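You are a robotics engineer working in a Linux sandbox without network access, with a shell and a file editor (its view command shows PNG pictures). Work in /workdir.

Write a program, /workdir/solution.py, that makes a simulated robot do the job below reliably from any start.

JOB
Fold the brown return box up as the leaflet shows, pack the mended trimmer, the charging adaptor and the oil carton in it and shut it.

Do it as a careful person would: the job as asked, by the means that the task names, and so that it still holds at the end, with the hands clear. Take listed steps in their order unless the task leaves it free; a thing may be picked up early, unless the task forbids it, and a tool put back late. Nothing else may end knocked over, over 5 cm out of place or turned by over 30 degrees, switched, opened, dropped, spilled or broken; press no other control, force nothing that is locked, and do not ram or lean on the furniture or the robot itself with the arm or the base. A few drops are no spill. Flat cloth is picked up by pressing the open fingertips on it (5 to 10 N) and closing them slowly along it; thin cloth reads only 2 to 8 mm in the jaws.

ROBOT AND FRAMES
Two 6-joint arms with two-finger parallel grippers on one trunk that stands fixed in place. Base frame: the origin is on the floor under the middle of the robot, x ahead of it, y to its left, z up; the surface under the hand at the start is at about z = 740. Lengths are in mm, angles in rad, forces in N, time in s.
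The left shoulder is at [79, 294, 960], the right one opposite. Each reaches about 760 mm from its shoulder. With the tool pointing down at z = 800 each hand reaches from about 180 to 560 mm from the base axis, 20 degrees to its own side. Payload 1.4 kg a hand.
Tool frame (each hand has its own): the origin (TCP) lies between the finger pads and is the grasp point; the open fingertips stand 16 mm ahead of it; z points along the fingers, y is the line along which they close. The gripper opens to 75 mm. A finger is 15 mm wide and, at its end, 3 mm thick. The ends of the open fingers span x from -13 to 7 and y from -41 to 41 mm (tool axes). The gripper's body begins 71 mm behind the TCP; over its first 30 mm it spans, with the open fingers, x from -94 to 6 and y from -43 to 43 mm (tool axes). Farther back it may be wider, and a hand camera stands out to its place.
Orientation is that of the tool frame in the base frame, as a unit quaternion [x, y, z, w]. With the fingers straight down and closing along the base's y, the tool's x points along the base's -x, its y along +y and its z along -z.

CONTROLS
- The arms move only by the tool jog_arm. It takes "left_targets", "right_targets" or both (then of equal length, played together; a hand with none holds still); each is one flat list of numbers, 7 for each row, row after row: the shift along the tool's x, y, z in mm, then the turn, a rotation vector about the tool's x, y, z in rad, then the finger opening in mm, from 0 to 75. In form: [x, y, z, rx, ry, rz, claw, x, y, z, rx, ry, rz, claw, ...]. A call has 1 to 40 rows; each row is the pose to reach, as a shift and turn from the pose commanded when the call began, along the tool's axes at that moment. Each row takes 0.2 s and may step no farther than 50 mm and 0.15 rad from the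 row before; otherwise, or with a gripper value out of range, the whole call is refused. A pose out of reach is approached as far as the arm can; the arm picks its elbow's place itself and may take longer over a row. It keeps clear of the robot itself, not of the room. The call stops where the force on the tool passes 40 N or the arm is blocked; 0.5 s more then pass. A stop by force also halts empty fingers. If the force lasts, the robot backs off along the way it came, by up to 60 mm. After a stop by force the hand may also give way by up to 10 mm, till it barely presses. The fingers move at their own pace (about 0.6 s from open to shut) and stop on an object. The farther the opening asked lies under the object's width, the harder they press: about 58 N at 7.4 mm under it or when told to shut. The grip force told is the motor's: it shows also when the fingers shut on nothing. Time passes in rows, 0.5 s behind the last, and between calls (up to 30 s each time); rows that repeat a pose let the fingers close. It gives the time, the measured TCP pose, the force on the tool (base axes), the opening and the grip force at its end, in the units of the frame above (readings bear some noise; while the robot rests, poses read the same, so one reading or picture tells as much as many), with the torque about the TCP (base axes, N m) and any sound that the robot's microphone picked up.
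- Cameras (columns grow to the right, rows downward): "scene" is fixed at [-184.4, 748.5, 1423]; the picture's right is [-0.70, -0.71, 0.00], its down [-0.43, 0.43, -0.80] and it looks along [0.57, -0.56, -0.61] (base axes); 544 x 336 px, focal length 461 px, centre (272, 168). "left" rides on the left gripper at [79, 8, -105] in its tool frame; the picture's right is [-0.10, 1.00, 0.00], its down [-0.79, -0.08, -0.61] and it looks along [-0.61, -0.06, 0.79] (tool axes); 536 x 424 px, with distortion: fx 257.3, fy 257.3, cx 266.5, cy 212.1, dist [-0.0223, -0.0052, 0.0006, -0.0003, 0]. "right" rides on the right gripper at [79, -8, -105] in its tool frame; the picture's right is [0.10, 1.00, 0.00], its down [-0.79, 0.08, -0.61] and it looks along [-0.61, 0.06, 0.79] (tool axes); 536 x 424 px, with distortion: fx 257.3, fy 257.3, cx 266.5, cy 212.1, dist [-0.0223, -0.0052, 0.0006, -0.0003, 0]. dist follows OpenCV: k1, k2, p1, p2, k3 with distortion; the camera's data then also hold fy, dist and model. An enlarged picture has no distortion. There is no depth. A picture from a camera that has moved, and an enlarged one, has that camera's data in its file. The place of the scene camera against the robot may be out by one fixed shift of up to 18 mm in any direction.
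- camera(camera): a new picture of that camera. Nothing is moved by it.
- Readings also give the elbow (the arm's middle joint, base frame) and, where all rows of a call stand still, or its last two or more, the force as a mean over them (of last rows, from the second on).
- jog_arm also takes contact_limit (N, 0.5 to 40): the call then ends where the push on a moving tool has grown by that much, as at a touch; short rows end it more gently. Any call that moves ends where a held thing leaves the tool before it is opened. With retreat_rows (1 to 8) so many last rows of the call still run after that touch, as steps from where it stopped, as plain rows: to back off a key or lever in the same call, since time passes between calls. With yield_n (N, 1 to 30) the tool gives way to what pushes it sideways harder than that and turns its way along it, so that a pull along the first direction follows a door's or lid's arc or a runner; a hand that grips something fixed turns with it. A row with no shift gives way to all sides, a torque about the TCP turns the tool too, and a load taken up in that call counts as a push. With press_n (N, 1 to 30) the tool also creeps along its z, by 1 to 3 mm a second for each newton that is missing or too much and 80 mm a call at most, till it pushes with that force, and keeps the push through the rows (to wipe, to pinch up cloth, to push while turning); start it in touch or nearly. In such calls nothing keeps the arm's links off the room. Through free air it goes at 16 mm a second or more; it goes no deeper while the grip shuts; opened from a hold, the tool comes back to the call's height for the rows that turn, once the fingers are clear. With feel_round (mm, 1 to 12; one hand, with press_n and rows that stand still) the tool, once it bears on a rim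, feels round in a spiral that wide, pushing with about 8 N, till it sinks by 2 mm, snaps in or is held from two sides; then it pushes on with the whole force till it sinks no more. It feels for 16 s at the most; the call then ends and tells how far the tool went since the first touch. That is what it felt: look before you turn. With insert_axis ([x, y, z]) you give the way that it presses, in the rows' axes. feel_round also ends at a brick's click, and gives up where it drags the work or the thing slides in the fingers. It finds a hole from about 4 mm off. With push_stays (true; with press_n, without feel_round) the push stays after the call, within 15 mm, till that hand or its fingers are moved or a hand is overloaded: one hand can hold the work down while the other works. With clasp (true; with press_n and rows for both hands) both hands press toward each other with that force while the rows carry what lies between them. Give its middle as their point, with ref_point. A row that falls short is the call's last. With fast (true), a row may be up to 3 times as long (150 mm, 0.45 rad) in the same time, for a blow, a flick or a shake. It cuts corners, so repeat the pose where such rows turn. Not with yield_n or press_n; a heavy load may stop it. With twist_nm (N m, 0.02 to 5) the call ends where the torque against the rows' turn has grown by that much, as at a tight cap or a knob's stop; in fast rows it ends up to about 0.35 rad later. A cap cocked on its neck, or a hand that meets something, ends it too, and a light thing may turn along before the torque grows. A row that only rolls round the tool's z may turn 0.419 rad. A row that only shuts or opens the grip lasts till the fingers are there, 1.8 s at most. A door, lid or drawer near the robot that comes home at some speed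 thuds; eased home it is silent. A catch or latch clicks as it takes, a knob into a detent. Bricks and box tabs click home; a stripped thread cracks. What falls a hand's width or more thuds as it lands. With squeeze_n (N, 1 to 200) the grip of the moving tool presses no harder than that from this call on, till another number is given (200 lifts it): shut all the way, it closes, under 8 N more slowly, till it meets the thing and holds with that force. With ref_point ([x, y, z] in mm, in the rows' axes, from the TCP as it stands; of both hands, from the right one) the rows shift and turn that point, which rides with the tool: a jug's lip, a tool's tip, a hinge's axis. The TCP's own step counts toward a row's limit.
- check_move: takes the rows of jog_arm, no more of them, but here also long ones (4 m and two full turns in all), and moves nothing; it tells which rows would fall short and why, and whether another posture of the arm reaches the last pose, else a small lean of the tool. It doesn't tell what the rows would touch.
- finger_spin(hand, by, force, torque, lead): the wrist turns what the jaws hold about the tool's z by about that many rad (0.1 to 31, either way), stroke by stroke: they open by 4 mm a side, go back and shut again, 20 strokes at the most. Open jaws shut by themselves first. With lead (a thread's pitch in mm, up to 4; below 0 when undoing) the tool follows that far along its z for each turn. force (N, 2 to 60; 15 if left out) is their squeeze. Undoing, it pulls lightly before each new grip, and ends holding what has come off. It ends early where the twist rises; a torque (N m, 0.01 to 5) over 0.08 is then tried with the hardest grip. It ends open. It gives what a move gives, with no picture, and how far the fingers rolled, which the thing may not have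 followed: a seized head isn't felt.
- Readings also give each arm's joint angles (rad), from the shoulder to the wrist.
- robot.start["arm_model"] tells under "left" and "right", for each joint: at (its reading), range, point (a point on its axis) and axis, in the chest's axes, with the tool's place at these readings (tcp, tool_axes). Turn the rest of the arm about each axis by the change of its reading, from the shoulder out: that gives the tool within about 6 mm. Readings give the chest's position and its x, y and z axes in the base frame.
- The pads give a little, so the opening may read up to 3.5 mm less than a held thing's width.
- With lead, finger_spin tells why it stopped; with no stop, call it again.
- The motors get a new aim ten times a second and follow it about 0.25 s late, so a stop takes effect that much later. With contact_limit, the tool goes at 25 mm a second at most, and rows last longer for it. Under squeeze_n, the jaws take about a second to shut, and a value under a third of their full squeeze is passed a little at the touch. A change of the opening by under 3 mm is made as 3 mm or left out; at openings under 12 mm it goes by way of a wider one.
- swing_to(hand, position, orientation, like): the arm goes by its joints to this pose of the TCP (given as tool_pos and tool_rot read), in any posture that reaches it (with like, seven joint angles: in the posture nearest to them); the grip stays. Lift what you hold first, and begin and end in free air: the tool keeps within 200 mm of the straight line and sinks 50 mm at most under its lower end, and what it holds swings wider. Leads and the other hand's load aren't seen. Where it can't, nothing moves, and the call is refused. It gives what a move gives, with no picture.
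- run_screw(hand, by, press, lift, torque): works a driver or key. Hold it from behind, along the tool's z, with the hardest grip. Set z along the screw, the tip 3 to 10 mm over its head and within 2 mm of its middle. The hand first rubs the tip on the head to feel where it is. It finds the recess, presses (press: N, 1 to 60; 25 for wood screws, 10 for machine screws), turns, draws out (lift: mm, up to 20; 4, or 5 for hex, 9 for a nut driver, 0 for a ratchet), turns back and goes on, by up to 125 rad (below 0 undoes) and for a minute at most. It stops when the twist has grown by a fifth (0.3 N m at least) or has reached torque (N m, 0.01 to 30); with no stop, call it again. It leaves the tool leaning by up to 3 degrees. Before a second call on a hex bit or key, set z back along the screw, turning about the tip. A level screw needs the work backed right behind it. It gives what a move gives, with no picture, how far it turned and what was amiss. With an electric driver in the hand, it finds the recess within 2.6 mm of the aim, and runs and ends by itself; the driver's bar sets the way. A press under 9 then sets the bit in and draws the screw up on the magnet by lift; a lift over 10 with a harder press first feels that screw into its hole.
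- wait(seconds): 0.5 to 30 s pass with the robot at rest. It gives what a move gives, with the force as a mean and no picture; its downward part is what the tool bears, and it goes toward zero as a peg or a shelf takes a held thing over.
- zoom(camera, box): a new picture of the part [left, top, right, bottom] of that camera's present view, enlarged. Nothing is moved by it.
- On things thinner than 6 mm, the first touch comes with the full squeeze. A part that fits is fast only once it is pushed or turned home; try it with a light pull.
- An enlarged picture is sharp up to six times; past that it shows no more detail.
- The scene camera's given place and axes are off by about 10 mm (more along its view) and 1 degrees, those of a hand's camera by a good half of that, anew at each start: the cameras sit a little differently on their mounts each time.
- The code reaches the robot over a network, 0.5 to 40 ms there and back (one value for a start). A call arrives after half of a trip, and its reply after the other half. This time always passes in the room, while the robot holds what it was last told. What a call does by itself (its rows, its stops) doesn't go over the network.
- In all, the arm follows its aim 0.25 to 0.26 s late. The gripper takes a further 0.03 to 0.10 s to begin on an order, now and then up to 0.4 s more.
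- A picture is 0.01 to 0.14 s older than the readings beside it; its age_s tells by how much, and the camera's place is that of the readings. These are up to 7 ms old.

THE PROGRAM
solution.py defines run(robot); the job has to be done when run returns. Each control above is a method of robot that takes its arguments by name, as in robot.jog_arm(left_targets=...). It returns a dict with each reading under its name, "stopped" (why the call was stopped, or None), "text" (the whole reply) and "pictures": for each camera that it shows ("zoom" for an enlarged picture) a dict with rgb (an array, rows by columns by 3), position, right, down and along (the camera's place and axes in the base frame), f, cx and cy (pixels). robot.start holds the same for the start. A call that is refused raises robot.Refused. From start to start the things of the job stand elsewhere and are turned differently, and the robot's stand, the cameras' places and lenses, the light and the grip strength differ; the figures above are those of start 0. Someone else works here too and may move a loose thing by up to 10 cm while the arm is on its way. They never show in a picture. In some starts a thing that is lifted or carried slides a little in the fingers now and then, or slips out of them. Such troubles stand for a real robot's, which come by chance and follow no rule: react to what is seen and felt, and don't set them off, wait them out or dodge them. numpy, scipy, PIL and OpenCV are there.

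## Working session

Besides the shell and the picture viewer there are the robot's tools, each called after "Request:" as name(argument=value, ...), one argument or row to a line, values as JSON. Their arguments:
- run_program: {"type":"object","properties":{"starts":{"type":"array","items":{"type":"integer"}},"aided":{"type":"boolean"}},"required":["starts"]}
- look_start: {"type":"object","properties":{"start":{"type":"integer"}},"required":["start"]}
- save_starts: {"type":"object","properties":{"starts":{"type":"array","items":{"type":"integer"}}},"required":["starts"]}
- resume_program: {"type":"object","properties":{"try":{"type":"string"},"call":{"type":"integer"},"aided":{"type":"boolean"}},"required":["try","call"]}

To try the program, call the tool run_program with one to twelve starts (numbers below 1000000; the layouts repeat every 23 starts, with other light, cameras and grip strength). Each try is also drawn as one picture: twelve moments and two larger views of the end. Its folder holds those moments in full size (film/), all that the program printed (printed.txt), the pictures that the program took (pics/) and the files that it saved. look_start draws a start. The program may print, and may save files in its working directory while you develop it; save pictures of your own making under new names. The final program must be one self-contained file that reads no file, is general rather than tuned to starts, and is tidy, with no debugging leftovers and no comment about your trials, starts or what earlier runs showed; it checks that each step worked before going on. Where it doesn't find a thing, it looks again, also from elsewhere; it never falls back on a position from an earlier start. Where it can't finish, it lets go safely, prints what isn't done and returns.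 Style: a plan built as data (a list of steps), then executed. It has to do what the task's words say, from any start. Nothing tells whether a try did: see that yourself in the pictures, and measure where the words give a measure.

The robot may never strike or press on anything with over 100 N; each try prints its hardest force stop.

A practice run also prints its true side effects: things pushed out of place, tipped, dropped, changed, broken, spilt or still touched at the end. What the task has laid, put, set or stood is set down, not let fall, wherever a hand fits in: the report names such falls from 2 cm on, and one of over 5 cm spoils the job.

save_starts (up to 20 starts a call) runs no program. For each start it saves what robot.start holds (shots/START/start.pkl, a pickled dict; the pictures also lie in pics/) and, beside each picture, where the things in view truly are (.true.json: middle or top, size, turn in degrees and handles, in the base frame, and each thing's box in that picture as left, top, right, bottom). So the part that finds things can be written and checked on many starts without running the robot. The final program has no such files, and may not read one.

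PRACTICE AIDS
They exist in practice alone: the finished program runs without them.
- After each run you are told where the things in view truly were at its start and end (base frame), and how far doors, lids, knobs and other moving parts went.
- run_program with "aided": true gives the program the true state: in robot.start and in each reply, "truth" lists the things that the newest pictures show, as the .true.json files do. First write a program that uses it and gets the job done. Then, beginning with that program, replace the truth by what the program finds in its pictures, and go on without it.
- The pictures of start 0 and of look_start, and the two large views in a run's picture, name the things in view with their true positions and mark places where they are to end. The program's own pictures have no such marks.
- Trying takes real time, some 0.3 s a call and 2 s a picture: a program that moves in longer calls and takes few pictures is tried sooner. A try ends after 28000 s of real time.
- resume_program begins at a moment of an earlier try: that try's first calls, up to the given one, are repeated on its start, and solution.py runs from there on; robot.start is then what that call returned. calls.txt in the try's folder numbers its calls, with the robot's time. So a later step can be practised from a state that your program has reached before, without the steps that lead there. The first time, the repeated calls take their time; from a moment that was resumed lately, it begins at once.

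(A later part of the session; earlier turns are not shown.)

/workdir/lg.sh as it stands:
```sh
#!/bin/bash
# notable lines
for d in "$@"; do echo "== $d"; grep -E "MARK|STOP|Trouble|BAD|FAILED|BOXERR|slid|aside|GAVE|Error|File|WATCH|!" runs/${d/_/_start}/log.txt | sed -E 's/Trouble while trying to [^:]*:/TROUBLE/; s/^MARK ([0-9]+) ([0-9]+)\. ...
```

```bash
cd /workdir; ./lg.sh 077_25 077_30 077_39 077_37; cat tmp/w20.out
```

```text
== 077_25
M0@1; #1 survey l BOXERR [-1 -4 3] 49/0.15 62/0.18 261/0.99;M1@13; STOP roll t161 stopped in row 4 (left hand): the held thing left the tool; the commanded p;M2@271;M3@306; slid [319 237 29] > [332 225 -24] [335 225 -23];M4@448;M5@477; aside trimmer; #55 carry r FAILED 0/0.00 22/0.92 26/0.68; slid [336 225 -22] > [412 165 0] [411 162 -2];M6@598; slid [412 163 -2] > [392 150 14] [394 149 11];M7@757;M8@792;M9@903;M10@1038; slid [399 157 9] > [412 135 0] [412 138 -0];M11@1217;M12@1325;M13@1366;M14@1399; slid [429 139 2] > [412 45 12] [419 48 13];M15@1464; slid [418 47 14] > [412 135 0] [417 131 3];M16@1525; #147 shut_lid r lid 15(54)BAD back 88(57)BAD flap!70/48;TROUBLE the lid does not stay shut.; #148 attempt l back!88/52 77/0.65 81/0.69 82/0.69; #150 tuck r FAILED back!89/76 nbe!88/131 fbe!91/132 10/0.07; #151 shut_lid r lid 19(52)BAD back 79(51)BAD 35/0.18 131/0.89 259/0.59;TROUBLE the lid does not stay shut.; #154 tuck r FAILED fbe!91/109 39/0.22; #155 shut_lid r lid 96(92) back 84(88) flap!70/88 77/0.35 193/0.88 334/0.85;M17@1776;
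== 077_30
M0@1; #1 survey l BOXERR [1 9 4] 54/0.16 58/0.16 332/0.95; #2 survey r BOXERR [22 -8 -1] ;M1@9; #7 slide r BOXERR [ 2 12 1] ; slid [488 198 -9] > [432 195 0] [437 193 -3]; #14 roll_up l near 19(36)BAD ; STOP take_edge t202 stopped in row 1 (left hand): the force on the tool passed its limit at 40 ;M2@372;TROUBLE the far back ear does not stay in.;M3@486; slid [376 165 20] > [412 165 8] [411 166 9]; #55 fold_ear l nbe 88(82)BAD 159/0.58 168/0.59 167/0.58 175/0.60;M4@562; slid [414 169 8] > [372 165 0] [370 167 2];M5@627; slid [378 166 1] > [412 165 8] [409 164 6];M6@683; slid [410 166 6] > [392 180 14] [391 179 13];M7@804;M8@842; STOP follow t894 stopped in row 4 (right hand): the held thing left the tool; the commanded ; STOP follow t894 stopped in row 4 (right hand): the held thing left the tool; the commanded ; STOP follow t894 stopped in row 4 (right hand): the held thing left the tool; the commanded ; STOP follow t894 stopped in row 4 (right hand): the held thing left the tool; the commanded ; STOP follow t894 stopped in row 4 (right hand): the held thing left the tool; the commanded ;TROUBLE the right hand is blocked.; #83 lock_front_wall l top!0/8 152/0.62 153/0.62 156/0.63;M9@1005;M10@1116; slid [390 206 10] > [412 135 0] [410 134 -0];M11@1270;M12@1349; #118 slide r 294/0.61 293/0.61 292/0.61; slid [420 141 3] > [372 75 -4] [375 74 -4];M13@1421;M14@1449; #131 carry r FAILED 131/0.48 131/0.47 132/0.48;M15@1478;M16@1520; #138 shut_lid r lid 97(92)BAD back 83(88) flap!71/88;M17@1591;
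== 077_39
M0@1; #1 survey l BOXERR [ -0 -16 -1] 47/0.14 45/0.13 312/0.98;M1@9; slid [491 85 7] > [510 165 8] [514 160 9]; slid [502 159 8] > [430 135 0] [431 138 1];M2@432;M3@462; #45 fold_ear l BOXERR [-14 1 -1] near 61(80)BAD nbe -4(16)BAD 15/0.13 100/0.68 107/0.53; #46 fold_ear l nbe -5(86)BAD 126/0.62 108/0.62 109/0.62 138/0.61;M4@521; slid [437 125 0] > [430 135 -8] [426 135 -6];M5@590; #56 fold_ear r nfe -6(86)BAD 159/0.59 151/0.58 46/0.15 166/0.56; #57 fold_ear r near 63(80)BAD nfe -6(86)BAD ; #58 fold_ear r FAILED near!63/85 15/0.06 28/0.14 19/0.09; #59 fold_ear r FAILED near!63/81 82/0.32 122/0.46 123/0.46;TROUBLE the box is not to be seen.; #61 slide r 145/0.52 81/0.43 81/0.43; #63 slide r 102/0.57 103/0.57 104/0.58; slid [421 147 -9] > [430 135 0] [433 133 -2]; #65 fold_ear r FAILED 88/0.38 94/0.40 91/0.39; #67 fold_ear r BOXERR [12 -1 2] nfe -6(86)BAD 88/0.40 119/0.54 72/0.31 114/0.50; #68 fold_ear r near 65(81)BAD nfe -6(86)BAD 73/0.59 71/0.58 79/0.57 110/0.50; #69 fold_ear r nfe -7(86)BAD 68/0.31 109/0.51 111/0.53 111/0.47; #70 fold_ear r near 82(81) nfe 0(86)BAD 68/0.49 83/0.63 36/0.17 136/0.54; #71 fold_ear r nfe -2(93)BAD 165/0.59 170/0.60 170/0.60 174/0.56; #72 fold_ear r near 64(81)BAD nfe 2(93)BAD ;TROUBLE the near front ear does not stay in.; #75 fold_ear r FAILED 82/0.39 97/0.49 99/0.48; #77 fold_ear r nfe -6(93)BAD 78/0.40 95/0.53 94/0.52 97/0.51; #78 fold_ear r near 66(81)BAD nfe -6(93)BAD 61/0.59 51/0.54 56/0.58 102/0.50; #79 fold_ear r nfe -0(93)BAD 76/0.38 109/0.57 101/0.54 112/0.54; #80 fold_ear r near 82 nfe -0(93)BAD 57/0.50 62/0.63 26/0.13 120/0.55; #81 fold_ear r nfe -2(93)BAD 152/0.59 168/0.61 168/0.61 161/0.57; #82 fold_ear r near 83(80) nfe -2(93)BAD ;TROUBLE the near front ear does not stay in.; #86 fold_ear r FAILED back!0/9 57/0.20 64/0.26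 54/0.25; #87 fold_ear r nfe -5(93)BAD 102/0.35 163/0.64 167/0.61; #88 fold_ear r near 63(81)BAD nfe 2(93)BAD ; #89 fold_ear r FAILED 77/0.32 86/0.43 23/0.08; #90 fold_ear r BOXERR [15 -1 2] nfe -6(93)BAD 97/0.48 114/0.54 114/0.53 121/0.52; #91 fold_ear r near 82(80) nfe -1(93)BAD 62/0.52 89/0.68 43/0.22 148/0.63; #92 fold_ear r nfe -0(93)BAD near!82/73 84/0.32 125/0.47 137/0.51 138/0.45; #93 fold_ear r near 76(73) nfe 0(93)BAD ;TROUBLE the near front ear does not stay in.;GAVE UP;M17@917;
== 077_37
M0@1;M1@9; slid [531 55 28] > [412 135 0] [411 139 1]; STOP take_raised t125 stopped in row 1 (left hand): the force on the tool passed its limit at 40 ; slid [438 132 1] > [452 195 0] [454 203 1]; STOP take_edge t284 stopped in row 3 (left hand): the force on the tool passed its limit at 40 ;M2@426; slid [456 203 -2] > [412 135 0] [413 136 1];M3@484;M4@520;M5@553;M6@583; slid [415 138 1] > [392 120 14] [394 119 12];M7@695;M8@727; STOP press_tabs t831 stopped in row 15 (right hand): the held thing left the tool; the commanded; STOP press_tabs t831 stopped in row 15 (right hand): the held thing left the tool; the commanded; STOP press_tabs t831 stopped in row 15 (right hand): the held thing left the tool; the commanded; STOP press_tabs t831 stopped in row 15 (right hand): the held thing left the tool; the commanded; STOP press_tabs t831 stopped in row 15 (right hand): the held thing left the tool; the commanded;M9@864;M10@980; #83 slide r fw!97/80; slid [385 125 13] > [412 135 -8] [412 136 -6]; slid [405 142 -5] > [412 135 -8] [413 136 -8]; slid [402 148 -6] > [412 135 -8] [414 134 -8]; slid [403 143 -6] > [412 135 -8] [413 136 -8]; #115 roll_up l FAILED 43/0.31 46/0.32 46/0.32; slid [404 141 -7] > [412 135 -8] [411 137 -8]; #122 roll_up l FAILED 61/0.38 46/0.33 45/0.32; #123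 roll_up l nw 21(29)BAD 353/0.71 354/0.72 354/0.72 354/0.72 361/0.73; slid [403 144 -5] > [412 135 -8] [413 136 -8]; #132 roll_up l FAILED 42/0.29 44/0.31 44/0.31; #133 roll_up l nw 25(32)BAD 357/0.71 357/0.71 329/0.64 330/0.64 363/0.73; slid [403 146 -6] > [412 135 -8] [412 136 -8]; #142 roll_up l FAILED 68/0.38 46/0.32 48/0.33; #143 roll_up l nw 24(35)BAD 357/0.71 358/0.71 358/0.71 358/0.71 367/0.74;TROUBLE the near wing panel does not stay up.; slid [404 142 -6] > [412 135 -8] [413 136 -8]; #153 roll_up l FAILED 56/0.39 55/0.38 55/0.38; slid [404 143 -5] > [412 135 -8] [410 138 -7]; slid [403 144 -5] > [412 135 -8] [413 136 -8]; #177 roll_up l FAILED 43/0.50 44/0.51 45/0.52; #178 roll_up l nw 24(30)BAD 337/0.70 349/0.70 354/0.71 353/0.71 348/0.72; slid [403 148 -5] > [412 135 -8] [411 138 -8]; #184 roll_up l FAILED 43/0.28 46/0.32 45/0.31; #185 roll_up l nw 21(28)BAD 355/0.71 357/0.71 358/0.72 358/0.72 369/0.74; slid [405 143 -7] > [412 135 -8] [413 135 -8]; #191 roll_up l FAILED 44/0.30 46/0.31 45/0.31; #192 roll_up l nw 21(28)BAD 357/0.71 362/0.72 362/0.72 341/0.67 375/0.74; #195 roll_up l FAILED 42/0.48 43/0.50 43/0.50; slid [402 143 -4] > [412 135 -8] [408 139 -7];TROUBLE the near wing panel does not stay up.; slid [403 141 -7] > [412 135 -8] [414 134 -8];TROUBLE the near wing panel does not stay up.;TROUBLE the near wing panel does not stay up.;GAVE UP;M17@2651;
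182 [22 21 21] [7 6 6] [1.7 1.6 1.6]
074_start28 69 front [-8. -8. -8.]
074_start35 15 near [-9. -9. -9.]
074_start35 60 near front ear [-93.  17.  17.]
074_start35 61 near front ear [-90.   6.   6.]
074_start35 132 flap [-12. -12. -12.]
074_start35 134 flap [7. 7. 7.]
074_start43 12 far [-7. -7. -7.]
074_start43 14 far [-15. -15. -17.]
074_start43 33 near [-17. -17. -17.]
073_start7 76 front [-5. -5. -5.]
073_start7 179 lid [94. 94. 94.]
074_start33 [0.44 0.47]
074_start43 [0.45 0.46]
073_start7 [0.44 0.46]
074_start35 [0.45 0.47]
074_start28 [0.44 0.46]
```

```bash
cd /workdir; ls; wc -l src/*; cat src/a_geo.py src/b_see.py
```

```text
__pycache__
b.sh
bak
dev
dry.py
dv
dv.py
fmap.py
lg.sh
p.sh
pics
r.sh
rl.sh
runs
shots
solution.py
src
start0
t1.py
t10.py
t11.py
t2.py
t3.py
t4.py
t5.py
t6.py
t7.py
t8.py
t9.py
ti.py
tl.py
tmp
tools.py
ts.py
tt.py
v.sh
vt.py
  167 src/a_geo.py
  247 src/b_see.py
  253 src/c_cell.py
   41 src/d_survey.py
  185 src/e_move.py
  269 src/f_fold.py
   90 src/g_lid.py
   34 src/h_run.py
 1286 total
"""Folds the return box up, packs the three things in it and shuts it.

Lengths are in mm, forces in N and angles in degrees unless a name says otherwise. The box frame has its origin on the
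table under the middle of the base panel, u (x) towards the far side wall and v (y) towards the lid. A fold angle is 0
when the panel lies flat and 90 when it stands square.
"""
import copy
import re
from collections import namedtuple
from itertools import product
import cv2
import numpy as np
from scipy.spatial.distance import cdist
from scipy.spatial.transform import Rotation
SECTION('Geometry')
EU,EV,UP=np.eye(3)
DOWN=np.diag([-1.,1,-1])
TABLE=740.
CARD=2.6
def sin(degrees): return np.sin(np.radians(degrees))
def cos(degrees): return np.cos(np.radians(degrees))
def unit(v):
    v=np.asarray(v,float); return v/np.linalg.norm(v,axis=-1,keepdims=True)
def capped(v,most): return v*most/max(most,np.linalg.norm(v))
def turn(vector):
    """The rotation matrix of a rotation vector in degrees."""
    return cv2.Rodrigues(np.radians(np.asarray(vector,float)))[0]
def rx(degrees): return turn(EU*degrees)
def ry(degrees): return turn(EV*degrees)
def rz(degrees): return turn(UP*degrees)
def pose(position,R=np.eye(3)):
    T=np.eye(4); T[:3,:3]=R; T[:3,3]=position; return T
def inv(T): return pose(-T[:3,:3].T@T[:3,3],T[:3,:3].T)
def xf(T,points): return np.asarray(points,float)@T[:3,:3].T+T[:3,3]
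def twist(T):
    """A pose as a shift and a rotation vector."""
    return np.r_[T[:3,3],Rotation.from_matrix(T[:3,:3]).as_rotvec(degrees=True)]
def untwist(x): return pose(x[:3],turn(x[3:6]))
def shifted(T,d): return pose(T[:3,3]+d,T[:3,:3])
def between(A,B,t): return A@untwist(twist(inv(A)@B)*t)
def about(point,R): return pose(point-R@point,R)
def on_table(x,y,yaw): return pose([x,y,TABLE],rz(yaw))
def place_of(T):
    """The x, y and yaw of a pose."""
    return np.array([T[0,3],T[1,3],np.degrees(np.arctan2(T[1,0]-T[0,1],T[0,0]+T[1,1]))])
def frame(z,y):
    z=unit(z); y=unit(y-z*(z@y)); return np.c_[np.cross(y,z),y,z]
def lattice(*axes): return np.array(list(product(*axes)),float)
def inside(polygon,points):
    a,b,q=polygon[None],np.roll(polygon,-1,0)[None],points[:,None]; crosses=(a[...,1]>q[...,1])!=(b[...,1]>q[...,1])
    x=a[...,0]+(q[...,1]-a[...,1])*(b[...,0]-a[...,0])/np.where(crosses,b[...,1]-a[...,1],1)
    return (crosses&(q[...,0]<x)).sum(1)%2==1
class Trouble(Exception):
    """A step did not go as it should."""
SECTION('The blank and the things to pack')
Panel=namedtuple('Panel','parent pivot axis outline')
def make_panels():
    def mirrored(*half): return np.array([*half,*[(-u,v) for u,v in half[::-1]]],float)
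    panels={'base':Panel(None,None,None,mirrored((101.5,-86.7),(101.5,86.7))),
        'front':Panel('base',-86.7*EV,-EU,mirrored((102.1,-137.7),(102.1,-86.7))),
        'top':Panel('front',-137.7*EV,-EU,mirrored((99.1,-144.4),(99.1,-137.7))),
        'inner':Panel('top',-144.4*EV,-EU,mirrored((39.8,-193.2),(40.8,-196.1),(70.7,-196.1),(71.7,-193.2),(96.4,-193.2),(99.1,-144.4))),
        'back':Panel('base',86.7*EV,EU,mirrored((101.5,86.7),(101.5,137.6))),
        'lid':Panel('back',137.6*EV,EU,mirrored((98.2,137.6),(98.2,301))),
        'flap':Panel('lid',301*EV,EU,mirrored((92.2,301),(80.4,343.3)))}
    wall=[(101.5,-83.2),(153,-83.2),(153,83.2),(101.5,83.2)]
    front_ear=[(105.6,-142.9),(141.2,-142.9),(151.1,-122.7),(151.1,-83.2),(105.6,-83.2)]
    back_ear=[(105.6,83.2),(151.1,83.2),(151.1,121.4),(141.2,141.6),(105.6,141.6)]
    wing=[(98.2,144),(110.6,149.1),(121,159),(131.3,174.5),(140,191.8),(140,277.5),(98.2,294.2)]
    for side,sign in (('near',-1),('far',1)):
        for name,parent,pivot,axis,outline in ((side,'base',sign*101.5*EU,-sign*EV,wall),(side+' front ear',side,-83.2*EV,-EU,front_ear),(side+' back ear',side,83.2*EV,EU,back_ear),(side+' wing','lid',sign*97.5*EU,-sign*EV,wing)):
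            panels[name]=Panel(parent,pivot,axis,(np.array(outline)*[sign,1])[::sign])
    return panels
PANELS=make_panels()
NAMES=list(PANELS)
SLOTS=[np.array([(a,-82.5),(a,-77),(b,-77),(b,-82.5)]) for a,b in ((38,74.1),(-74.1,-38))]
def family(name):
    """A panel and all that hang on it."""
    return [name]+[n for child,panel in PANELS.items() if panel.parent==name for n in family(child)]
def panel_poses(angles):
    poses={'base':pose(UP*CARD/2)}
    for name in NAMES[1:]:
        panel=PANELS[name]; poses[name]=poses[panel.parent]@about(panel.pivot,turn(panel.axis*angles.get(name,0.)))
    return poses
def panel_grid(outline,pitch=11.):
    points=lattice(*[np.linspace(a,b,int((b-a)/pitch)+2) for a,b in zip(outline.min(0)+.5,outline.max(0)-.5)],[0])
    return points[inside(outline,points[:,:2])]
GRID={name:panel_grid(panel.outline) for name,panel in PANELS.items()}
def card_points(angles,skip=(),above=8.):
    points=np.concatenate([np.zeros((0,3))]+[xf(T,GRID[name]) for name,T in panel_poses(angles).items() if name not in skip]); return points[points[:,2]>above]
Item=namedtuple('Item','size chamfer pins slot')
ITEMS={'trimmer':Item((127,33,24),7,0,-2),'adaptor':Item((50,38,25),1,18,-60),'oil carton':Item((72,28,24),0,0,54)}
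def item_corners(name,T):
    half=np.divide(ITEMS[name].size,2); signs=lattice(*[(-1,1)]*3)
    return xf(T,np.concatenate([signs*(half-ITEMS[name].chamfer*(1-axis)) for axis in np.eye(3)])+UP*half[2])
def item_points(name,T):
    length,width,height=ITEMS[name].size
    return xf(T,lattice(*[np.linspace(-d/2,d/2,int(d/12)+2) for d in (length+2*ITEMS[name].pins,width)],(0,height)))
SECTION('The arms')
HANDS=('left','right')
OTHER={'left':'right','right':'left'}
SHOULDER={'left':np.array([60.,300,960]),'right':np.array([60.,-300,960])}
JOINT_MIN=np.array([-147.8,-88,2,-88,2,-118])
JOINT_MAX=np.array([147.8,118,175,88,178,118])
JOINT_SIGN=np.array([1,1,1,1,-1,1])
STIFFNESS=np.array([80.,80,80,10,10,10])
UPPER_ARM,FOREARM=264.,252.3
DECK=np.array([163.,434,888])
Posture=namedtuple('Posture','joints reach points axes')
def cross(a,b): return np.array([a[1]*b[2]-a[2]*b[1],a[2]*b[0]-a[0]*b[2],a[0]*b[1]-a[1]*b[0]])
def posture(hand,T):
    """The joint angles for the tool at T, the reach to spare, and a point on and the direction of each joint's axis."""
    R=T[:3,:3]; z=R[:,2]; base=SHOULDER[hand]; wrist=T[:3,3]+R@[-44,0,-166.3]-base
    yaw=np.arctan2(wrist[1],wrist[0]); out=np.array([np.cos(yaw),np.sin(yaw),0]); across=np.array([-out[1],out[0],0])
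    link=unit(z-across*(z@across)); knuckle=wrist-74*link; r,height=knuckle@out-20,knuckle[2]; span=np.hypot(r,height)
    upper=np.arctan2(height,r)+np.arccos(np.clip((UPPER_ARM**2+span**2-FOREARM**2)/(2*UPPER_ARM*span),-1,1))
    elbow=UPPER_ARM*np.array([np.cos(upper),np.sin(upper)]); fore=np.arctan2(height-elbow[1],r-elbow[0])-.2402
    pitch=(np.arctan2(link[2],link@out)+1.5*np.pi)%(2*np.pi)-1.5*np.pi; fifth=cross(across,link)
    joints=[yaw,np.pi/2-upper,upper-fore,fore-pitch,np.pi/2+np.arcsin(np.clip(z@across,-1,1)),np.arctan2(cross(fifth,R[:,0])@z,fifth@R[:,0])]
    points=base+np.array([0*UP,20*out,out*(20+elbow[0])+UP*elbow[1],knuckle,wrist,wrist])
    return Posture(np.degrees(joints),UPPER_ARM+FOREARM-span,points,np.array([UP,across,across,across,fifth,z]))
def joint_room(joints): return np.minimum(joints-JOINT_MIN,JOINT_MAX-joints)[[0,1,3,4,5]].min()
def bend(hand,T,by):
    """The tool's pose when the joints are turned by these angles."""
    arm=posture(hand,T)
    for point,axis,angle in list(zip(arm.points,arm.axes,by))[::-1]: T=about(point,turn(axis*angle))@T
    return T
def lever(hand,T,at):
    arm=posture(hand,T); return np.cross(arm.axes,xf(T,at)-arm.points)
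def loaded(hand,T,force,at):
    """The command under which the soft arm stands at T and pushes with this force at a point of the tool."""
    return bend(hand,T,np.degrees(lever(hand,T,at)@force/1000/STIFFNESS))
def compliance(hand,T,at):
    """How far a point of the tool gives, in mm for each N."""
    J=lever(hand,T,at); return (J.T/STIFFNESS)@J/1000
LINKS=[('finger a',(0,2,12),(-8,10,-50),3),('finger b',(0,2,12),(-8,10,-50),3),('finger a',(-2,28,-55),(-99,19,-52),3),('finger b',(-2,28,-55),(-99,19,-52),3),
    ('tool',(-98,59,-74),(5,62,-74),3),('tool',(-98,-59,-74),(5,-62,-74),3),('tool',(-46,0,-100),(-43,0,-186),30),('tool',(99,0,-129),(-20,0,-118),4),
    ('wrist',(-4,0,-14),(74,0,4),30),('wrist',(-18,-7,-39),(70,0,-25),31),('forearm',(-4,-4,9),(-2,6,10),44),('forearm',(-25,0,0),(-35,7,-240),31),('upper arm',(5,0,0),(0,0,-264),47)]
KEEP_OFF=np.array([0,0,0,0,0,0,0,0,6,6,6,8,10])
def capsules(arm,T,width):
    """The arm as capsules: rows of start, end and radius."""
    _,shoulder,elbow,knuckle,wrist,_=arm.points; across=arm.axes[1]; mirror=T*[1,-1,1,1]
    frames={'tool':T,'finger a':shifted(T,T[:3,1]*width/2),'finger b':shifted(mirror,mirror[:3,1]*width/2),'wrist':pose(wrist,np.c_[-arm.axes[4],across,unit(wrist-knuckle)])}
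    for name,start,end in (('forearm',elbow,knuckle),('upper arm',shoulder,elbow)):
        along=unit(end-start); frames[name]=pose(end,np.array([cross(across,along),across,along]).T)
    return np.array([(*xf(frames[name],(a,b)).ravel(),radius) for name,a,b,radius in LINKS])
def hand_bulk(T,width):
    """Capsules that fill out the gripper's body, its camera and the backs of its fingers."""
    rows=np.array([(-80,y,-86,-8,y,-86,15) for y in (36,-36,0)]+[(82,-10,-118,82,10,-118,22)]+[(-4,k*(width/2+2),12,-55,k*(width/2+8),-46,3) for k in (1,-1)])
    return np.c_[xf(T,rows[:,:3]),xf(T,rows[:,3:6]),rows[:,6]]
def arm_gap(a,b):
    """The least distance between the capsules of two arms, less the room that the robot keeps round its larger links."""
    a,b=a[...,:,None,:],b[...,None,:,:]; d,e,r=a[...,3:6]-a[...,:3],b[...,3:6]-b[...,:3],a[...,:3]-b[...,:3]
    dd,ee,de,dr,er=[(p*q).sum(-1) for p,q in ((d,d),(e,e),(d,e),(d,r),(e,r))]
    s=np.clip((de*er-dr*ee)/(dd*ee-de*de+1e-6),0,1); t=np.clip((de*s+er)/ee,0,1); s=np.clip((de*t-dr)/dd,0,1)
    return (np.linalg.norm(r+d*s[...,None]-e*t[...,None],axis=-1)-a[...,6]-b[...,6]-KEEP_OFF[:,None]-KEEP_OFF).min()
def point_gap(caps,points):
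    if not len(points): return 99.
    start,d=caps[:,:3],caps[:,3:6]-caps[:,:3]; dd=(d*d).sum(1); along=points@d.T-(start*d).sum(1); t=np.clip(along/dd,0,1)
    square=(points*points).sum(1)[:,None]-2*points@start.T+(start*start).sum(1)-2*t*along+t*t*dd
    return (np.sqrt(np.maximum(square.min(0),0))-caps[:,6]).min()
def trunk_gap(caps):
    """The least distance of the hand and wrist from the robot's deck and shoulders."""
    caps=caps[:-2]; t=np.linspace(0,1,6)[:,None,None]; x,y,z=np.moveaxis(caps[:,:3]*(1-t)+caps[:,3:6]*t,-1,0)
    d=np.stack([x-DECK[0],np.abs(y)-DECK[1],np.maximum(z-DECK[2],780-z)]); deck=np.linalg.norm(np.maximum(d,0),axis=0)+np.minimum(d.max(0),0)
    shoulder=np.sqrt((x-60)**2+(np.abs(y)-300)**2+np.maximum(z-980,0)**2)-61
    return (np.minimum(deck,shoulder)-caps[:,6]).min()
SECTION('Seeing')
def camera_axes(right,down,along):
    u,_,v=np.linalg.svd(np.c_[right,down,along]); return u@v
MOUNT={hand:pose([79,8*s,-105],camera_axes((-.097*s,.9953,0),(-.787,-.0767*s,-.6121),(-.6093,-.0594*s,.7908))) for hand,s in zip(HANDS,(1,-1))}
class View:
    """A hand camera's picture, its colours balanced on the table top. The mask marks what the robot hides."""
    def __init__(self,picture,cast=None):
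        rgb=np.asarray(picture['rgb'],np.float32); self.size=np.array(rgb.shape[1::-1]); self.mask=np.zeros(rgb.shape[:2],np.uint8)
        self.focal=np.array([picture['f'],picture.get('fy',picture['f'])]); self.centre=np.array([picture['cx'],picture['cy']])-.5; self.dist=picture.get('dist',np.zeros(5))
        self.cast=self.find_cast(rgb,cast); balanced=rgb/np.exp(np.float32([self.cast[0],0,self.cast[1]]))
        self.light=rgb.mean(-1); self.brown=balanced@np.float32([1,-.3,-.7]); soft=cv2.GaussianBlur(balanced,(0,0),1.)+3
        self.red,self.blue=np.log(soft[...,0]/soft[...,1]),np.log(soft[...,2]/soft[...,1]); self.lit=np.clip((soft[...,1]-14)/22,0,1)
        self.card=np.clip((soft@np.float32([1,-.3,-.7])/soft[...,1]-.22)/.12,-1,1)*self.lit; self.table=(np.hypot(self.red,self.blue)<.11)&(self.lit>.5)
    @staticmethod
    def find_cast(rgb,known):
        """The table's colour: the peak of the chroma histogram that has the card's peak beside it."""
        pixels=cv2.GaussianBlur(rgb,(0,0),1.5)[::2,::2]; pixels=pixels[(pixels.mean(-1)>35)&(pixels.max(-1)<250)]+1
        bins=np.arange(-.4,.7,.01),np.arange(-.7,.2,.01); counts=np.histogram2d(*np.log(pixels[:,::2]/pixels[:,1:2]).T,bins=bins)[0]
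        counts=np.sqrt(cv2.GaussianBlur(counts,(0,0),2)); score=counts+np.roll(counts,(-33,12),(0,1))
        centre,radius=((-.08,-.25),.16) if known is None else (known,.05); casts=lattice(bins[0][:-1]+.005,bins[1][:-1]+.005)
        return casts[np.where(np.linalg.norm(casts-centre,axis=1)>radius,-1,score.ravel()).argmax()]
    def project(self,points):
        """Pixels of points in the camera's frame."""
        x,y=np.moveaxis(points[...,:2]/np.maximum(points[...,2:],1e-3),-1,0); k1,k2,p1,p2,k3=self.dist; r2=np.minimum(x*x+y*y,3); k=1+r2*(k1+r2*(k2+r2*k3))
        return np.clip(np.stack([x*k+2*p1*x*y+p2*(r2+2*x*x),y*k+p1*(r2+2*y*y)+2*p2*x*y],-1)*self.focal+self.centre,-4000,4000)
    def onto(self,camera,pixels,height):
        """Where the sight lines through these pixels meet a level plane."""
        q=(pixels-self.centre)/self.focal; one=np.ones((len(q),1))
        for _ in range(4): q=q-(self.project(np.c_[q,one])-pixels)/self.focal
        rays=np.c_[q,one]@camera[:3,:3].T; return camera[:3,3]+rays*((height-camera[2,3])/np.minimum(rays[:,2:],-1e-3))
    def shows(self,pixels,margin=3): return ((pixels>margin)&(pixels<self.size-1-margin)).all(-1)&(self.at(self.mask,pixels)==0)
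    def at(self,image,pixels):
        q=np.clip(np.round(pixels),0,self.size-1).astype(int); return image[q[...,1],q[...,0]]
    def fill(self,hulls,grow=0):
        """The pixels covered by the convex hulls of these point sets in the camera's frame."""
        image=np.zeros_like(self.mask)
        for points in hulls:
            points=points[points[:,2]>5]
            if len(points)>2: cv2.fillConvexPoly(image,cv2.convexHull((self.project(points)*8).astype(np.int32)),1,shift=3)
        return cv2.dilate(image,cv2.getStructuringElement(cv2.MORPH_ELLIPSE,(2*grow+1,2*grow+1))) if grow else image
    def find_edges(self,image,pixels,normals,radius,either=False,along=1.2):
        """How far along each normal the image drops (or, with either, steps), and how strongly."""
        tangents=normals[:,::-1]*[-1,1]; line=normals[:,None]*np.arange(-radius-4,radius+4.1,.5)[:,None]; profile=0
< truncated lines 258-286 >
...oints))-found)*n).sum(1)
    x=zero=np.zeros(6); p,n=outline(x); shifts=np.arange(-45,46); log=np.log(cv2.GaussianBlur(view.light,(0,0),1.)+8); q=np.round(p).astype(int)[:,:,None,None]
    slope=sum(cv2.Sobel(log,-1,1-k,k)[q[:,1]+shifts[:,None],q[:,0]+shifts]/8*n[:,k,None,None] for k in (0,1))
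    a,b=[np.clip(slope[side==s],-.08,.08).mean(0).astype(np.float32) for s in (-1,1)]
    i=np.unravel_index((a+cv2.dilate(b,np.ones((13,31),np.uint8))).argmax(),a.shape)
    j=np.unravel_index((b-9*((np.abs(shifts-shifts[i[0]])[:,None]>6)|(np.abs(shifts-shifts[i[1]])>15))).argmax(),b.shape)
    found=p+np.where(side[:,None]<0,shifts[[i[1],i[0]]],shifts[[j[1],j[0]]]); prior=np.diag([6,6,6,.4,.4,.8])**2; x,r,_=solve(residuals,x,zero,prior,4.*side**2,100)
    for radius in (3,2,1.5):
        p,n=outline(x); off,strength=view.find_edges(cv2.GaussianBlur(view.light,(0,0),.6),p,-n,radius); found=p-n*off[:,None]
        x,r,_=solve(residuals,x,zero,prior,(strength>0)*6.,radius/2)
    good=(strength>0)&(np.abs(r)<.8); return mount@untwist(x),min(good[side==s].mean() for s in (-1,1))
def make_edges(pitch=5.):
    """Samples along all outlines: panel, point, outward normal, and the panel that folds there (0 at a cut edge)."""
    rows=[]
    for index,outline in [(i,PANELS[n].outline) for i,n in enumerate(NAMES)]+[(0,slot) for slot in SLOTS]:
        for a,b in zip(outline,np.roll(outline,-1,0)):
            length=np.linalg.norm(b-a); along=(b-a)/length; normal=along[::-1]*[1,-1]; count=round((length-2)/pitch)
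            for point in a+along*(1+(length-2)*(np.arange(count)[:,None]+.5)/max(count,1)):
                beside=[i for i,n in enumerate(NAMES) if i!=index and inside(PANELS[n].outline,(point+normal*.6)[None])[0]]
                rows.append((index,*point,0,*normal,0,max(index,*beside) if beside else 0))
    rows=np.array(rows); return rows[:,0].astype(int),rows[:,1:4],rows[:,4:7],rows[:,7].astype(int)
EDGE_PANEL,EDGE_POINT,EDGE_NORMAL,EDGE_FOLD=make_edges()
def card_in_line(poses,eye,points,own,beyond=False):
    """Which sight lines from the eye meet another panel before their points (or, with beyond, at or past them)."""
    met=np.zeros(len(points),bool)
    for i,(name,T) in enumerate(poses.items()):
        e,p=xf(inv(T),eye),xf(inv(T),points); drop=e[2]-p[:,2]; s=e[2]/np.where(np.abs(drop)<1e-6,1e-6,drop); past=(s-1)*np.linalg.norm(p-e,axis=1)
        crossing=(past>-4 if beyond else (past<-1.5)&(s>0))&(own!=i)&~met
        if crossing.any(): met[crossing]=inside(PANELS[name].outline,(e+(p[crossing]-e)*s[crossing,None])[:,:2])
    return met
class Edges:
    """The edges of the named panels that the box does not hide from an eye, in the box frame."""
    def __init__(self,angles,eye,names=NAMES):
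        poses=panel_poses(angles); fold=np.array([angles.get(n,0.) for n in NAMES])[EDGE_FOLD]
        index=np.flatnonzero(np.isin(EDGE_PANEL,[NAMES.index(n) for n in names])&((EDGE_FOLD==0)|(fold>25)&(fold<135))); own,fold=EDGE_PANEL[index],fold[index]
        T=np.array(list(poses.values()))[own]; normals=np.einsum('nij,nj->ni',T[:,:3,:3],EDGE_NORMAL[index])
        sight=unit(eye-self.placed(T,EDGE_POINT[index])); face=np.sign((sight*T[:,:3,2]).sum(1))
        cut_seen=((sight*normals).sum(1)>.25)&(fold==0); cut_lit=cut_seen&(normals[:,2]>.55)
        local=EDGE_POINT[index]+np.outer(np.where(cut_lit,-face,face),UP*CARD/2)-EDGE_NORMAL[index]*((face>0)*np.tan(np.radians(fold/2))*CARD/2)[:,None]
        points=self.placed(T,local); inward=np.where(cut_lit[:,None],T[:,:3,2]*face[:,None],-normals)
        seen=~(card_in_line(poses,eye,points,own)|card_in_line(poses,eye,points+inward*2.5,own))
        self.own,self.local,self.points,self.inward=own[seen],local[seen],points[seen],inward[seen]; self.along=np.cross(T[:,:3,2],normals)[seen]
        self.outward=unit(np.cross(self.along,sight[seen])); facing=(self.outward*self.inward).sum(1); self.outward*=-np.sign(facing)[:,None]; self.grazing=np.abs(facing)<.12
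        self.on_card=card_in_line(poses,eye,self.points+self.outward*2.5,self.own,beyond=True); self.either=self.on_card&~(cut_seen&~cut_lit)[seen]
    @staticmethod
    def placed(T,local): return np.einsum('nij,nj->ni',T[:,:3,:3],local)+T[:,:3,3]
    def moved(self,angles,rows): return self.placed(np.array(list(panel_poses(angles).values()))[self.own[rows]],self.local[rows])
    def match(self,view,camera,radius):
        """The samples in view, their normals in the picture, where the picture has them, and how much each counts."""
        T=inv(camera); p=view.project(xf(T,self.points)); t=view.project(xf(T,self.points+self.along))-p; length=np.linalg.norm(t,axis=1)+1e-9
        n=t[:,::-1]*[1,-1]/length[:,None]; n*=np.sign(((view.project(xf(T,self.points+self.outward))-p)*n).sum(1))[:,None]
        shown=view.shows(p,4)&(view.at(view.mask,p+n*.6*radius)==0)&(view.at(view.mask,p-n*.6*radius)==0)
        rows=np.flatnonzero(shown&(xf(T,self.points)[:,2]>25)&(length>.1)&~self.grazing); p,n=p[rows],n[rows]
        off,strength=view.find_edges(view.brown,p,n,radius,self.either[rows],2.) if len(rows) else np.zeros((2,0))
        return rows,n,p+n*off[:,None],np.minimum(strength/.35,1),np.minimum(length[rows]*1.25,1)
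def search_box(view,camera,angles,names,span,step,yaws,pull=0.):
    """The shift and turn of the box in its own frame at which its outline best parts card from table."""
    edges=Edges(angles,camera[:3,3],names); rim=~edges.on_card; points,out=edges.points[rim][::2],edges.outward[rim][::2]*(2+step*.6)
    core=card_points(angles,set(NAMES)-set(names),0)[::9]; weights=np.r_[np.ones(len(points)),-np.ones(len(points)),np.full(len(core),.5)]
    points=np.r_[points-out,points+out,core]; shifts=lattice(*[np.arange(-span,span+1,step)]*2,[0]); T=inv(camera); best=(-np.inf,None)
    for yaw in yaws:
        seen=xf(T,points@rz(yaw).T)+(shifts@T[:3,:3].T)[:,None]; p=view.project(seen)
        score=(view.at(view.card,p)*(view.shows(p)&(seen[...,2]>25)))@weights-pull*(np.linalg.norm(shifts,axis=1)+3*abs(yaw))
        if score.max()>best[0]: best=(score.max(),pose(shifts[score.argmax()],rz(yaw)))
    return best[1]
Sighting=namedtuple('Sighting','step covariance angles good share')
def fit_box(view,camera,prior,angles,radii,names=NAMES,free=()):
    """Fits the edges to the picture: a step of the camera in the box frame, and the free fold angles."""
    x=mean=np.r_[np.zeros(6),[angles.get(n,0.) for n in free]]; spread=np.eye(len(x))*9.; spread[:6,:6]=prior
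    def folds(x): return {**angles,**dict(zip(free,x[6:]))}
    def residuals(x): return ((view.project(xf(inv(camera@untwist(x)),edges.moved(folds(x),rows) if free else edges.points[rows]))-found)*normals).sum(1)
    for radius in radii:
        now=camera@untwist(x); edges=Edges(folds(x),now[:3,3],names); rows,normals,found,strength,size=edges.match(view,now,radius)
        if len(rows)<8: return Sighting(np.zeros(6),prior,angles,0,0.)
        rim=~edges.on_card[rows]; x,r,covariance=solve(residuals,x,mean,spread,strength*size*np.where(rim,1,.3)/(radius/4+.5)**2,radius/2)
    good=(strength>0)&(np.abs(r)<1.4); weight=np.where(rim,1,.25)
    return Sighting(x[:6],covariance[:6,:6],folds(x),int(good.sum()),good@weight/weight.sum())
def scan_fold(view,camera,angles,name,low,high):
    """The fold angle in this range at which a panel's edges and outline best agree with the picture."""
    moving=family(name); T=inv(camera); trials=np.arange(low,high+.1,2.); scores=[]
    def cover(angles,names):
        poses=panel_poses(angles); return view.fill([xf(T@poses[n],EDGE_POINT[EDGE_PANEL==NAMES.index(n)]) for n in names])
    evidence=view.card*(view.mask==0)*(cover(angles,set(NAMES)-set(moving))==0)
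    for angle in trials:
        trial={**angles,name:angle}; edges=Edges(trial,camera[:3,3],moving); rows,_,found,strength,size=edges.match(view,camera,2.5)
        off=np.linalg.norm(found-view.project(xf(T,edges.points[rows])),axis=1); scores.append((np.minimum(strength*1.4,1)*np.exp(-off**2/8)-.25)@size+(evidence*cover(trial,moving)).sum()/80)
    return float(trials[np.argmax(scores)])
def item_pixels(view,name):
    """The pixels of a thing's own colour, and all that may belong to it."""
    light=cv2.GaussianBlur(view.light,(0,0),1.); table=view.table&(view.mask==0)
    ground=(cv2.blur(light*table,(91,91))+1e-3*np.median(light))/(cv2.blur(table.astype(np.float32),(91,91))+1e-3)
    grey=(view.red>.07)&(view.red<.34)&(view.blue>-.02)&(view.blue<.45); white=grey&(view.blue<.3)&(light>.75*ground); blue=view.blue>.45; green=(view.red<-.3)&~blue
    patches=cv2.connectedComponents(cv2.morphologyEx((green|(light>1.5*ground)&(view.card<0)).astype(np.uint8),cv2.MORPH_CLOSE,np.ones((7,7),np.uint8)))[1]; green=np.bincount(patches[green],minlength=patches.max()+1)[patches]>40
    own,rest={'trimmer':(blue,grey|(light<.45*ground)),'adaptor':(white&(light>1.1*ground),white),'oil carton':(green,view.red<-.14)}[name]
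    return own&(view.mask==0),own|rest
def find_item(view,camera,name,allowed):
    """A thing's pose on the table from its outline, and how well the outline fits."""
    own,whole=item_pixels(view,name); length,width,height=ITEMS[name].size; T=inv(camera); best=(None,0.)
    count,labels,stats,_=cv2.connectedComponentsWithStats(cv2.morphologyEx(own.astype(np.uint8),cv2.MORPH_CLOSE,np.ones((7,7),np.uint8)))
    evidence=np.where(whole,1.,-1.).astype(np.float32)*(view.mask==0)
    def cover(place): return view.fill([xf(T,item_corners(name,on_table(*place)))])
    for label in np.argsort(-stats[1:,4])[:7]+1:
        blob=np.argwhere(labels==label)[:,::-1]; points=view.onto(camera,blob.astype(float),TABLE+.7*height)
        centre,(a,b),yaw=cv2.minAreaRect(points[:,:2].astype(np.float32))
        if not (.45*length<max(a,b)<length+45 and .5*width<min(a,b)<width+40 and allowed(np.array(centre))): continue
        hull=np.zeros_like(view.mask); cv2.fillConvexPoly(hull,cv2.convexHull(blob),1); votes=np.maximum(evidence,2.*hull-1); fits=[]
        for start in (yaw,yaw+90) if name=='adaptor' else (yaw+90*(b>a),):
            place=np.array([*centre,start]); score=(votes*cover(place)).sum()
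            for size in (8,8,4,4,2,2,1):
                for move in np.r_[np.eye(3),-np.eye(3)]*size:
                    trial=place+rz(place[2])@move; value=(votes*cover(trial)).sum()
                    if value>score: place,score=trial,value
            fits.append((score,*place))
        score,*place=max(fits); covered=cover(place); ring=cv2.dilate(covered,np.ones((11,11),np.uint8))-cv2.dilate(covered,np.ones((3,3),np.uint8))
        corners=view.project(xf(T,item_corners(name,on_table(*place)))); area=max(cv2.contourArea(cv2.convexHull(corners.astype(np.float32))),covered.sum())
        quality=score/area-(ring*(own|(view.blue>.45)&(view.mask==0))).sum()/max(ring.sum(),1)*1.5
        if quality>best[1]: best=(on_table(*place),quality)
    return best
TABLE_X,TABLE_Y=np.arange(100,900,5.),np.arange(-600,700,5.)
def from_above(view,camera,*images):
    """Which cells of the table's plane are in view, and the images at these cells."""
    seen=xf(inv(camera),np.stack(np.meshgrid(TABLE_X,TABLE_Y,TABLE,indexing='ij'),-1)[:,:,0]); p=view.project(seen); shown=view.shows(p)&(seen[...,2]>50)
    return shown,*[view.at(image,p) for image in images]
def find_leaflet(view,camera):
    """The ends of the leaflet's foot: the straight line at which the table gives way to white. None if it is not seen."""
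    shown,red,blue,light,table=from_above(view,camera,view.red,view.blue,view.light,view.table)
    white=shown&(red>.06)&(red<.34)&(blue>-.04)&(light>1.25*np.roll(light,3,0)); foot=white&np.roll(shown&table,3,0)&(TABLE_X>450)[:,None]
    columns=np.flatnonzero(foot.any(0)); points=np.c_[TABLE_X[foot.argmax(0)[columns]],TABLE_Y[columns]]; best=points[:0]
    for slope in np.arange(-.5,.5,.01):
        level=points@[1,-slope]; near=np.abs(level[:,None]-level)<5
        if len(points) and near.sum(1).max()>len(best): best=points[near[near.sum(1).argmax()]]
    if len(best)<25: return None
    line=np.polyfit(best[:,1],best[:,0],1); low,high=np.percentile(best[:,1],(2,98)); ends=np.array([min(low-8,high-410),max(high+8,low+410)])
    return np.c_[np.polyval(line,ends)-3,ends]
class Tracker:
    """A Kalman filter over the box's place and each arm's error: joint offsets, a shift, and a rest that fades as it moves."""
    REST=np.array([1.5,1.5,1.2,.5,.5,.35])
    ARM=np.r_[.7,1,1,3,2,3,6,6,5,REST]
    FIRST={'left':3,'right':18}
    ANCHOR={'left':pose([380,100,790],DOWN),'right':pose([380,-100,790],DOWN)}
    def __init__(self):
        self.x=np.zeros(33); self.P=np.diag(np.r_[30,30,5,self.ARM,self.ARM]**2); self.last={}
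    def box(self): return on_table(*self.x[:3])
    def set_box(self,T,mm,degrees):
        self.x[:3]=place_of(T); self.P[:3]=0; self.P[:,:3]=0; self.loosen(mm,degrees)
    def move_box(self,T,mm,degrees):
        self.x[:3]=place_of(T); self.loosen(mm,degrees)
    def loosen(self,mm,degrees): self.P[:3,:3]+=np.diag([mm,mm,degrees])**2
    def joint_error(self,hand): return self.x[self.FIRST[hand]:][:6]*JOINT_SIGN
    def true(self,hand,T,x=None):
        """Where the tool truly is when it reads T."""
        error=(self.x if x is None else x)[self.FIRST[hand]:]; anchor=self.ANCHOR[hand]; T=bend(hand,T,error[:6]); drift=(bend(hand,anchor,error[:6])-anchor)[:3,3]
        return pose(T[:3,3]-drift+error[6:9]+error[9:12],turn(error[12:15])@T[:3,:3])
    def reading(self,hand,wanted):
        """What the tool reads when it truly is at the wanted pose."""
        T=wanted
        for _ in range(3):
            true=self.true(hand,T); T=pose(T[:3,3]+wanted[:3,3]-true[:3,3],wanted[:3,:3]@true[:3,:3].T@T[:3,:3])
        return T
    def fade(self,hand,T):
        if hand in self.last:
            d=twist(inv(self.last[hand])@T); kept=np.exp(-np.linalg.norm([*d[:3]/250,*d[3:]/70,.08])); rest=slice(self.FIRST[hand]+9,self.FIRST[hand]+15)
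            self.x[rest]*=kept; self.P[rest]*=kept; self.P[:,rest]*=kept; self.P[rest,rest]+=np.diag(self.REST**2*(1-kept**2))
        self.last[hand]=T
    def predict(self,hand,T,mount):
        """The camera's pose in the box frame, its Jacobian and its covariance."""
        def camera(x): return inv(on_table(*x[:3]))@self.true(hand,T,x)@mount
        now=camera(self.x); J=np.zeros((6,33))
        for i in (0,1,2,*range(self.FIRST[hand],self.FIRST[hand]+15)): J[:,i]=twist(inv(now)@camera(self.x+np.eye(33)[i]*.05))/.05
        return now,J,J@self.P@J.T
    def update(self,J,prior,sighting):
        """Takes a sighting in. One that is far off the prediction means that the box has moved."""
        weight=np.linalg.inv(sighting.covariance); information=weight-np.linalg.inv(prior)
        if sighting.step@np.linalg.solve(prior,sighting.step)>10: self.loosen(20,6)
        gain=self.P@J.T@np.linalg.inv(np.eye(6)+information@J@self.P@J.T); self.x=self.x+gain@weight@sighting.step
        P=self.P-gain@information@J@self.P; self.P=(P+P.T)/2
```

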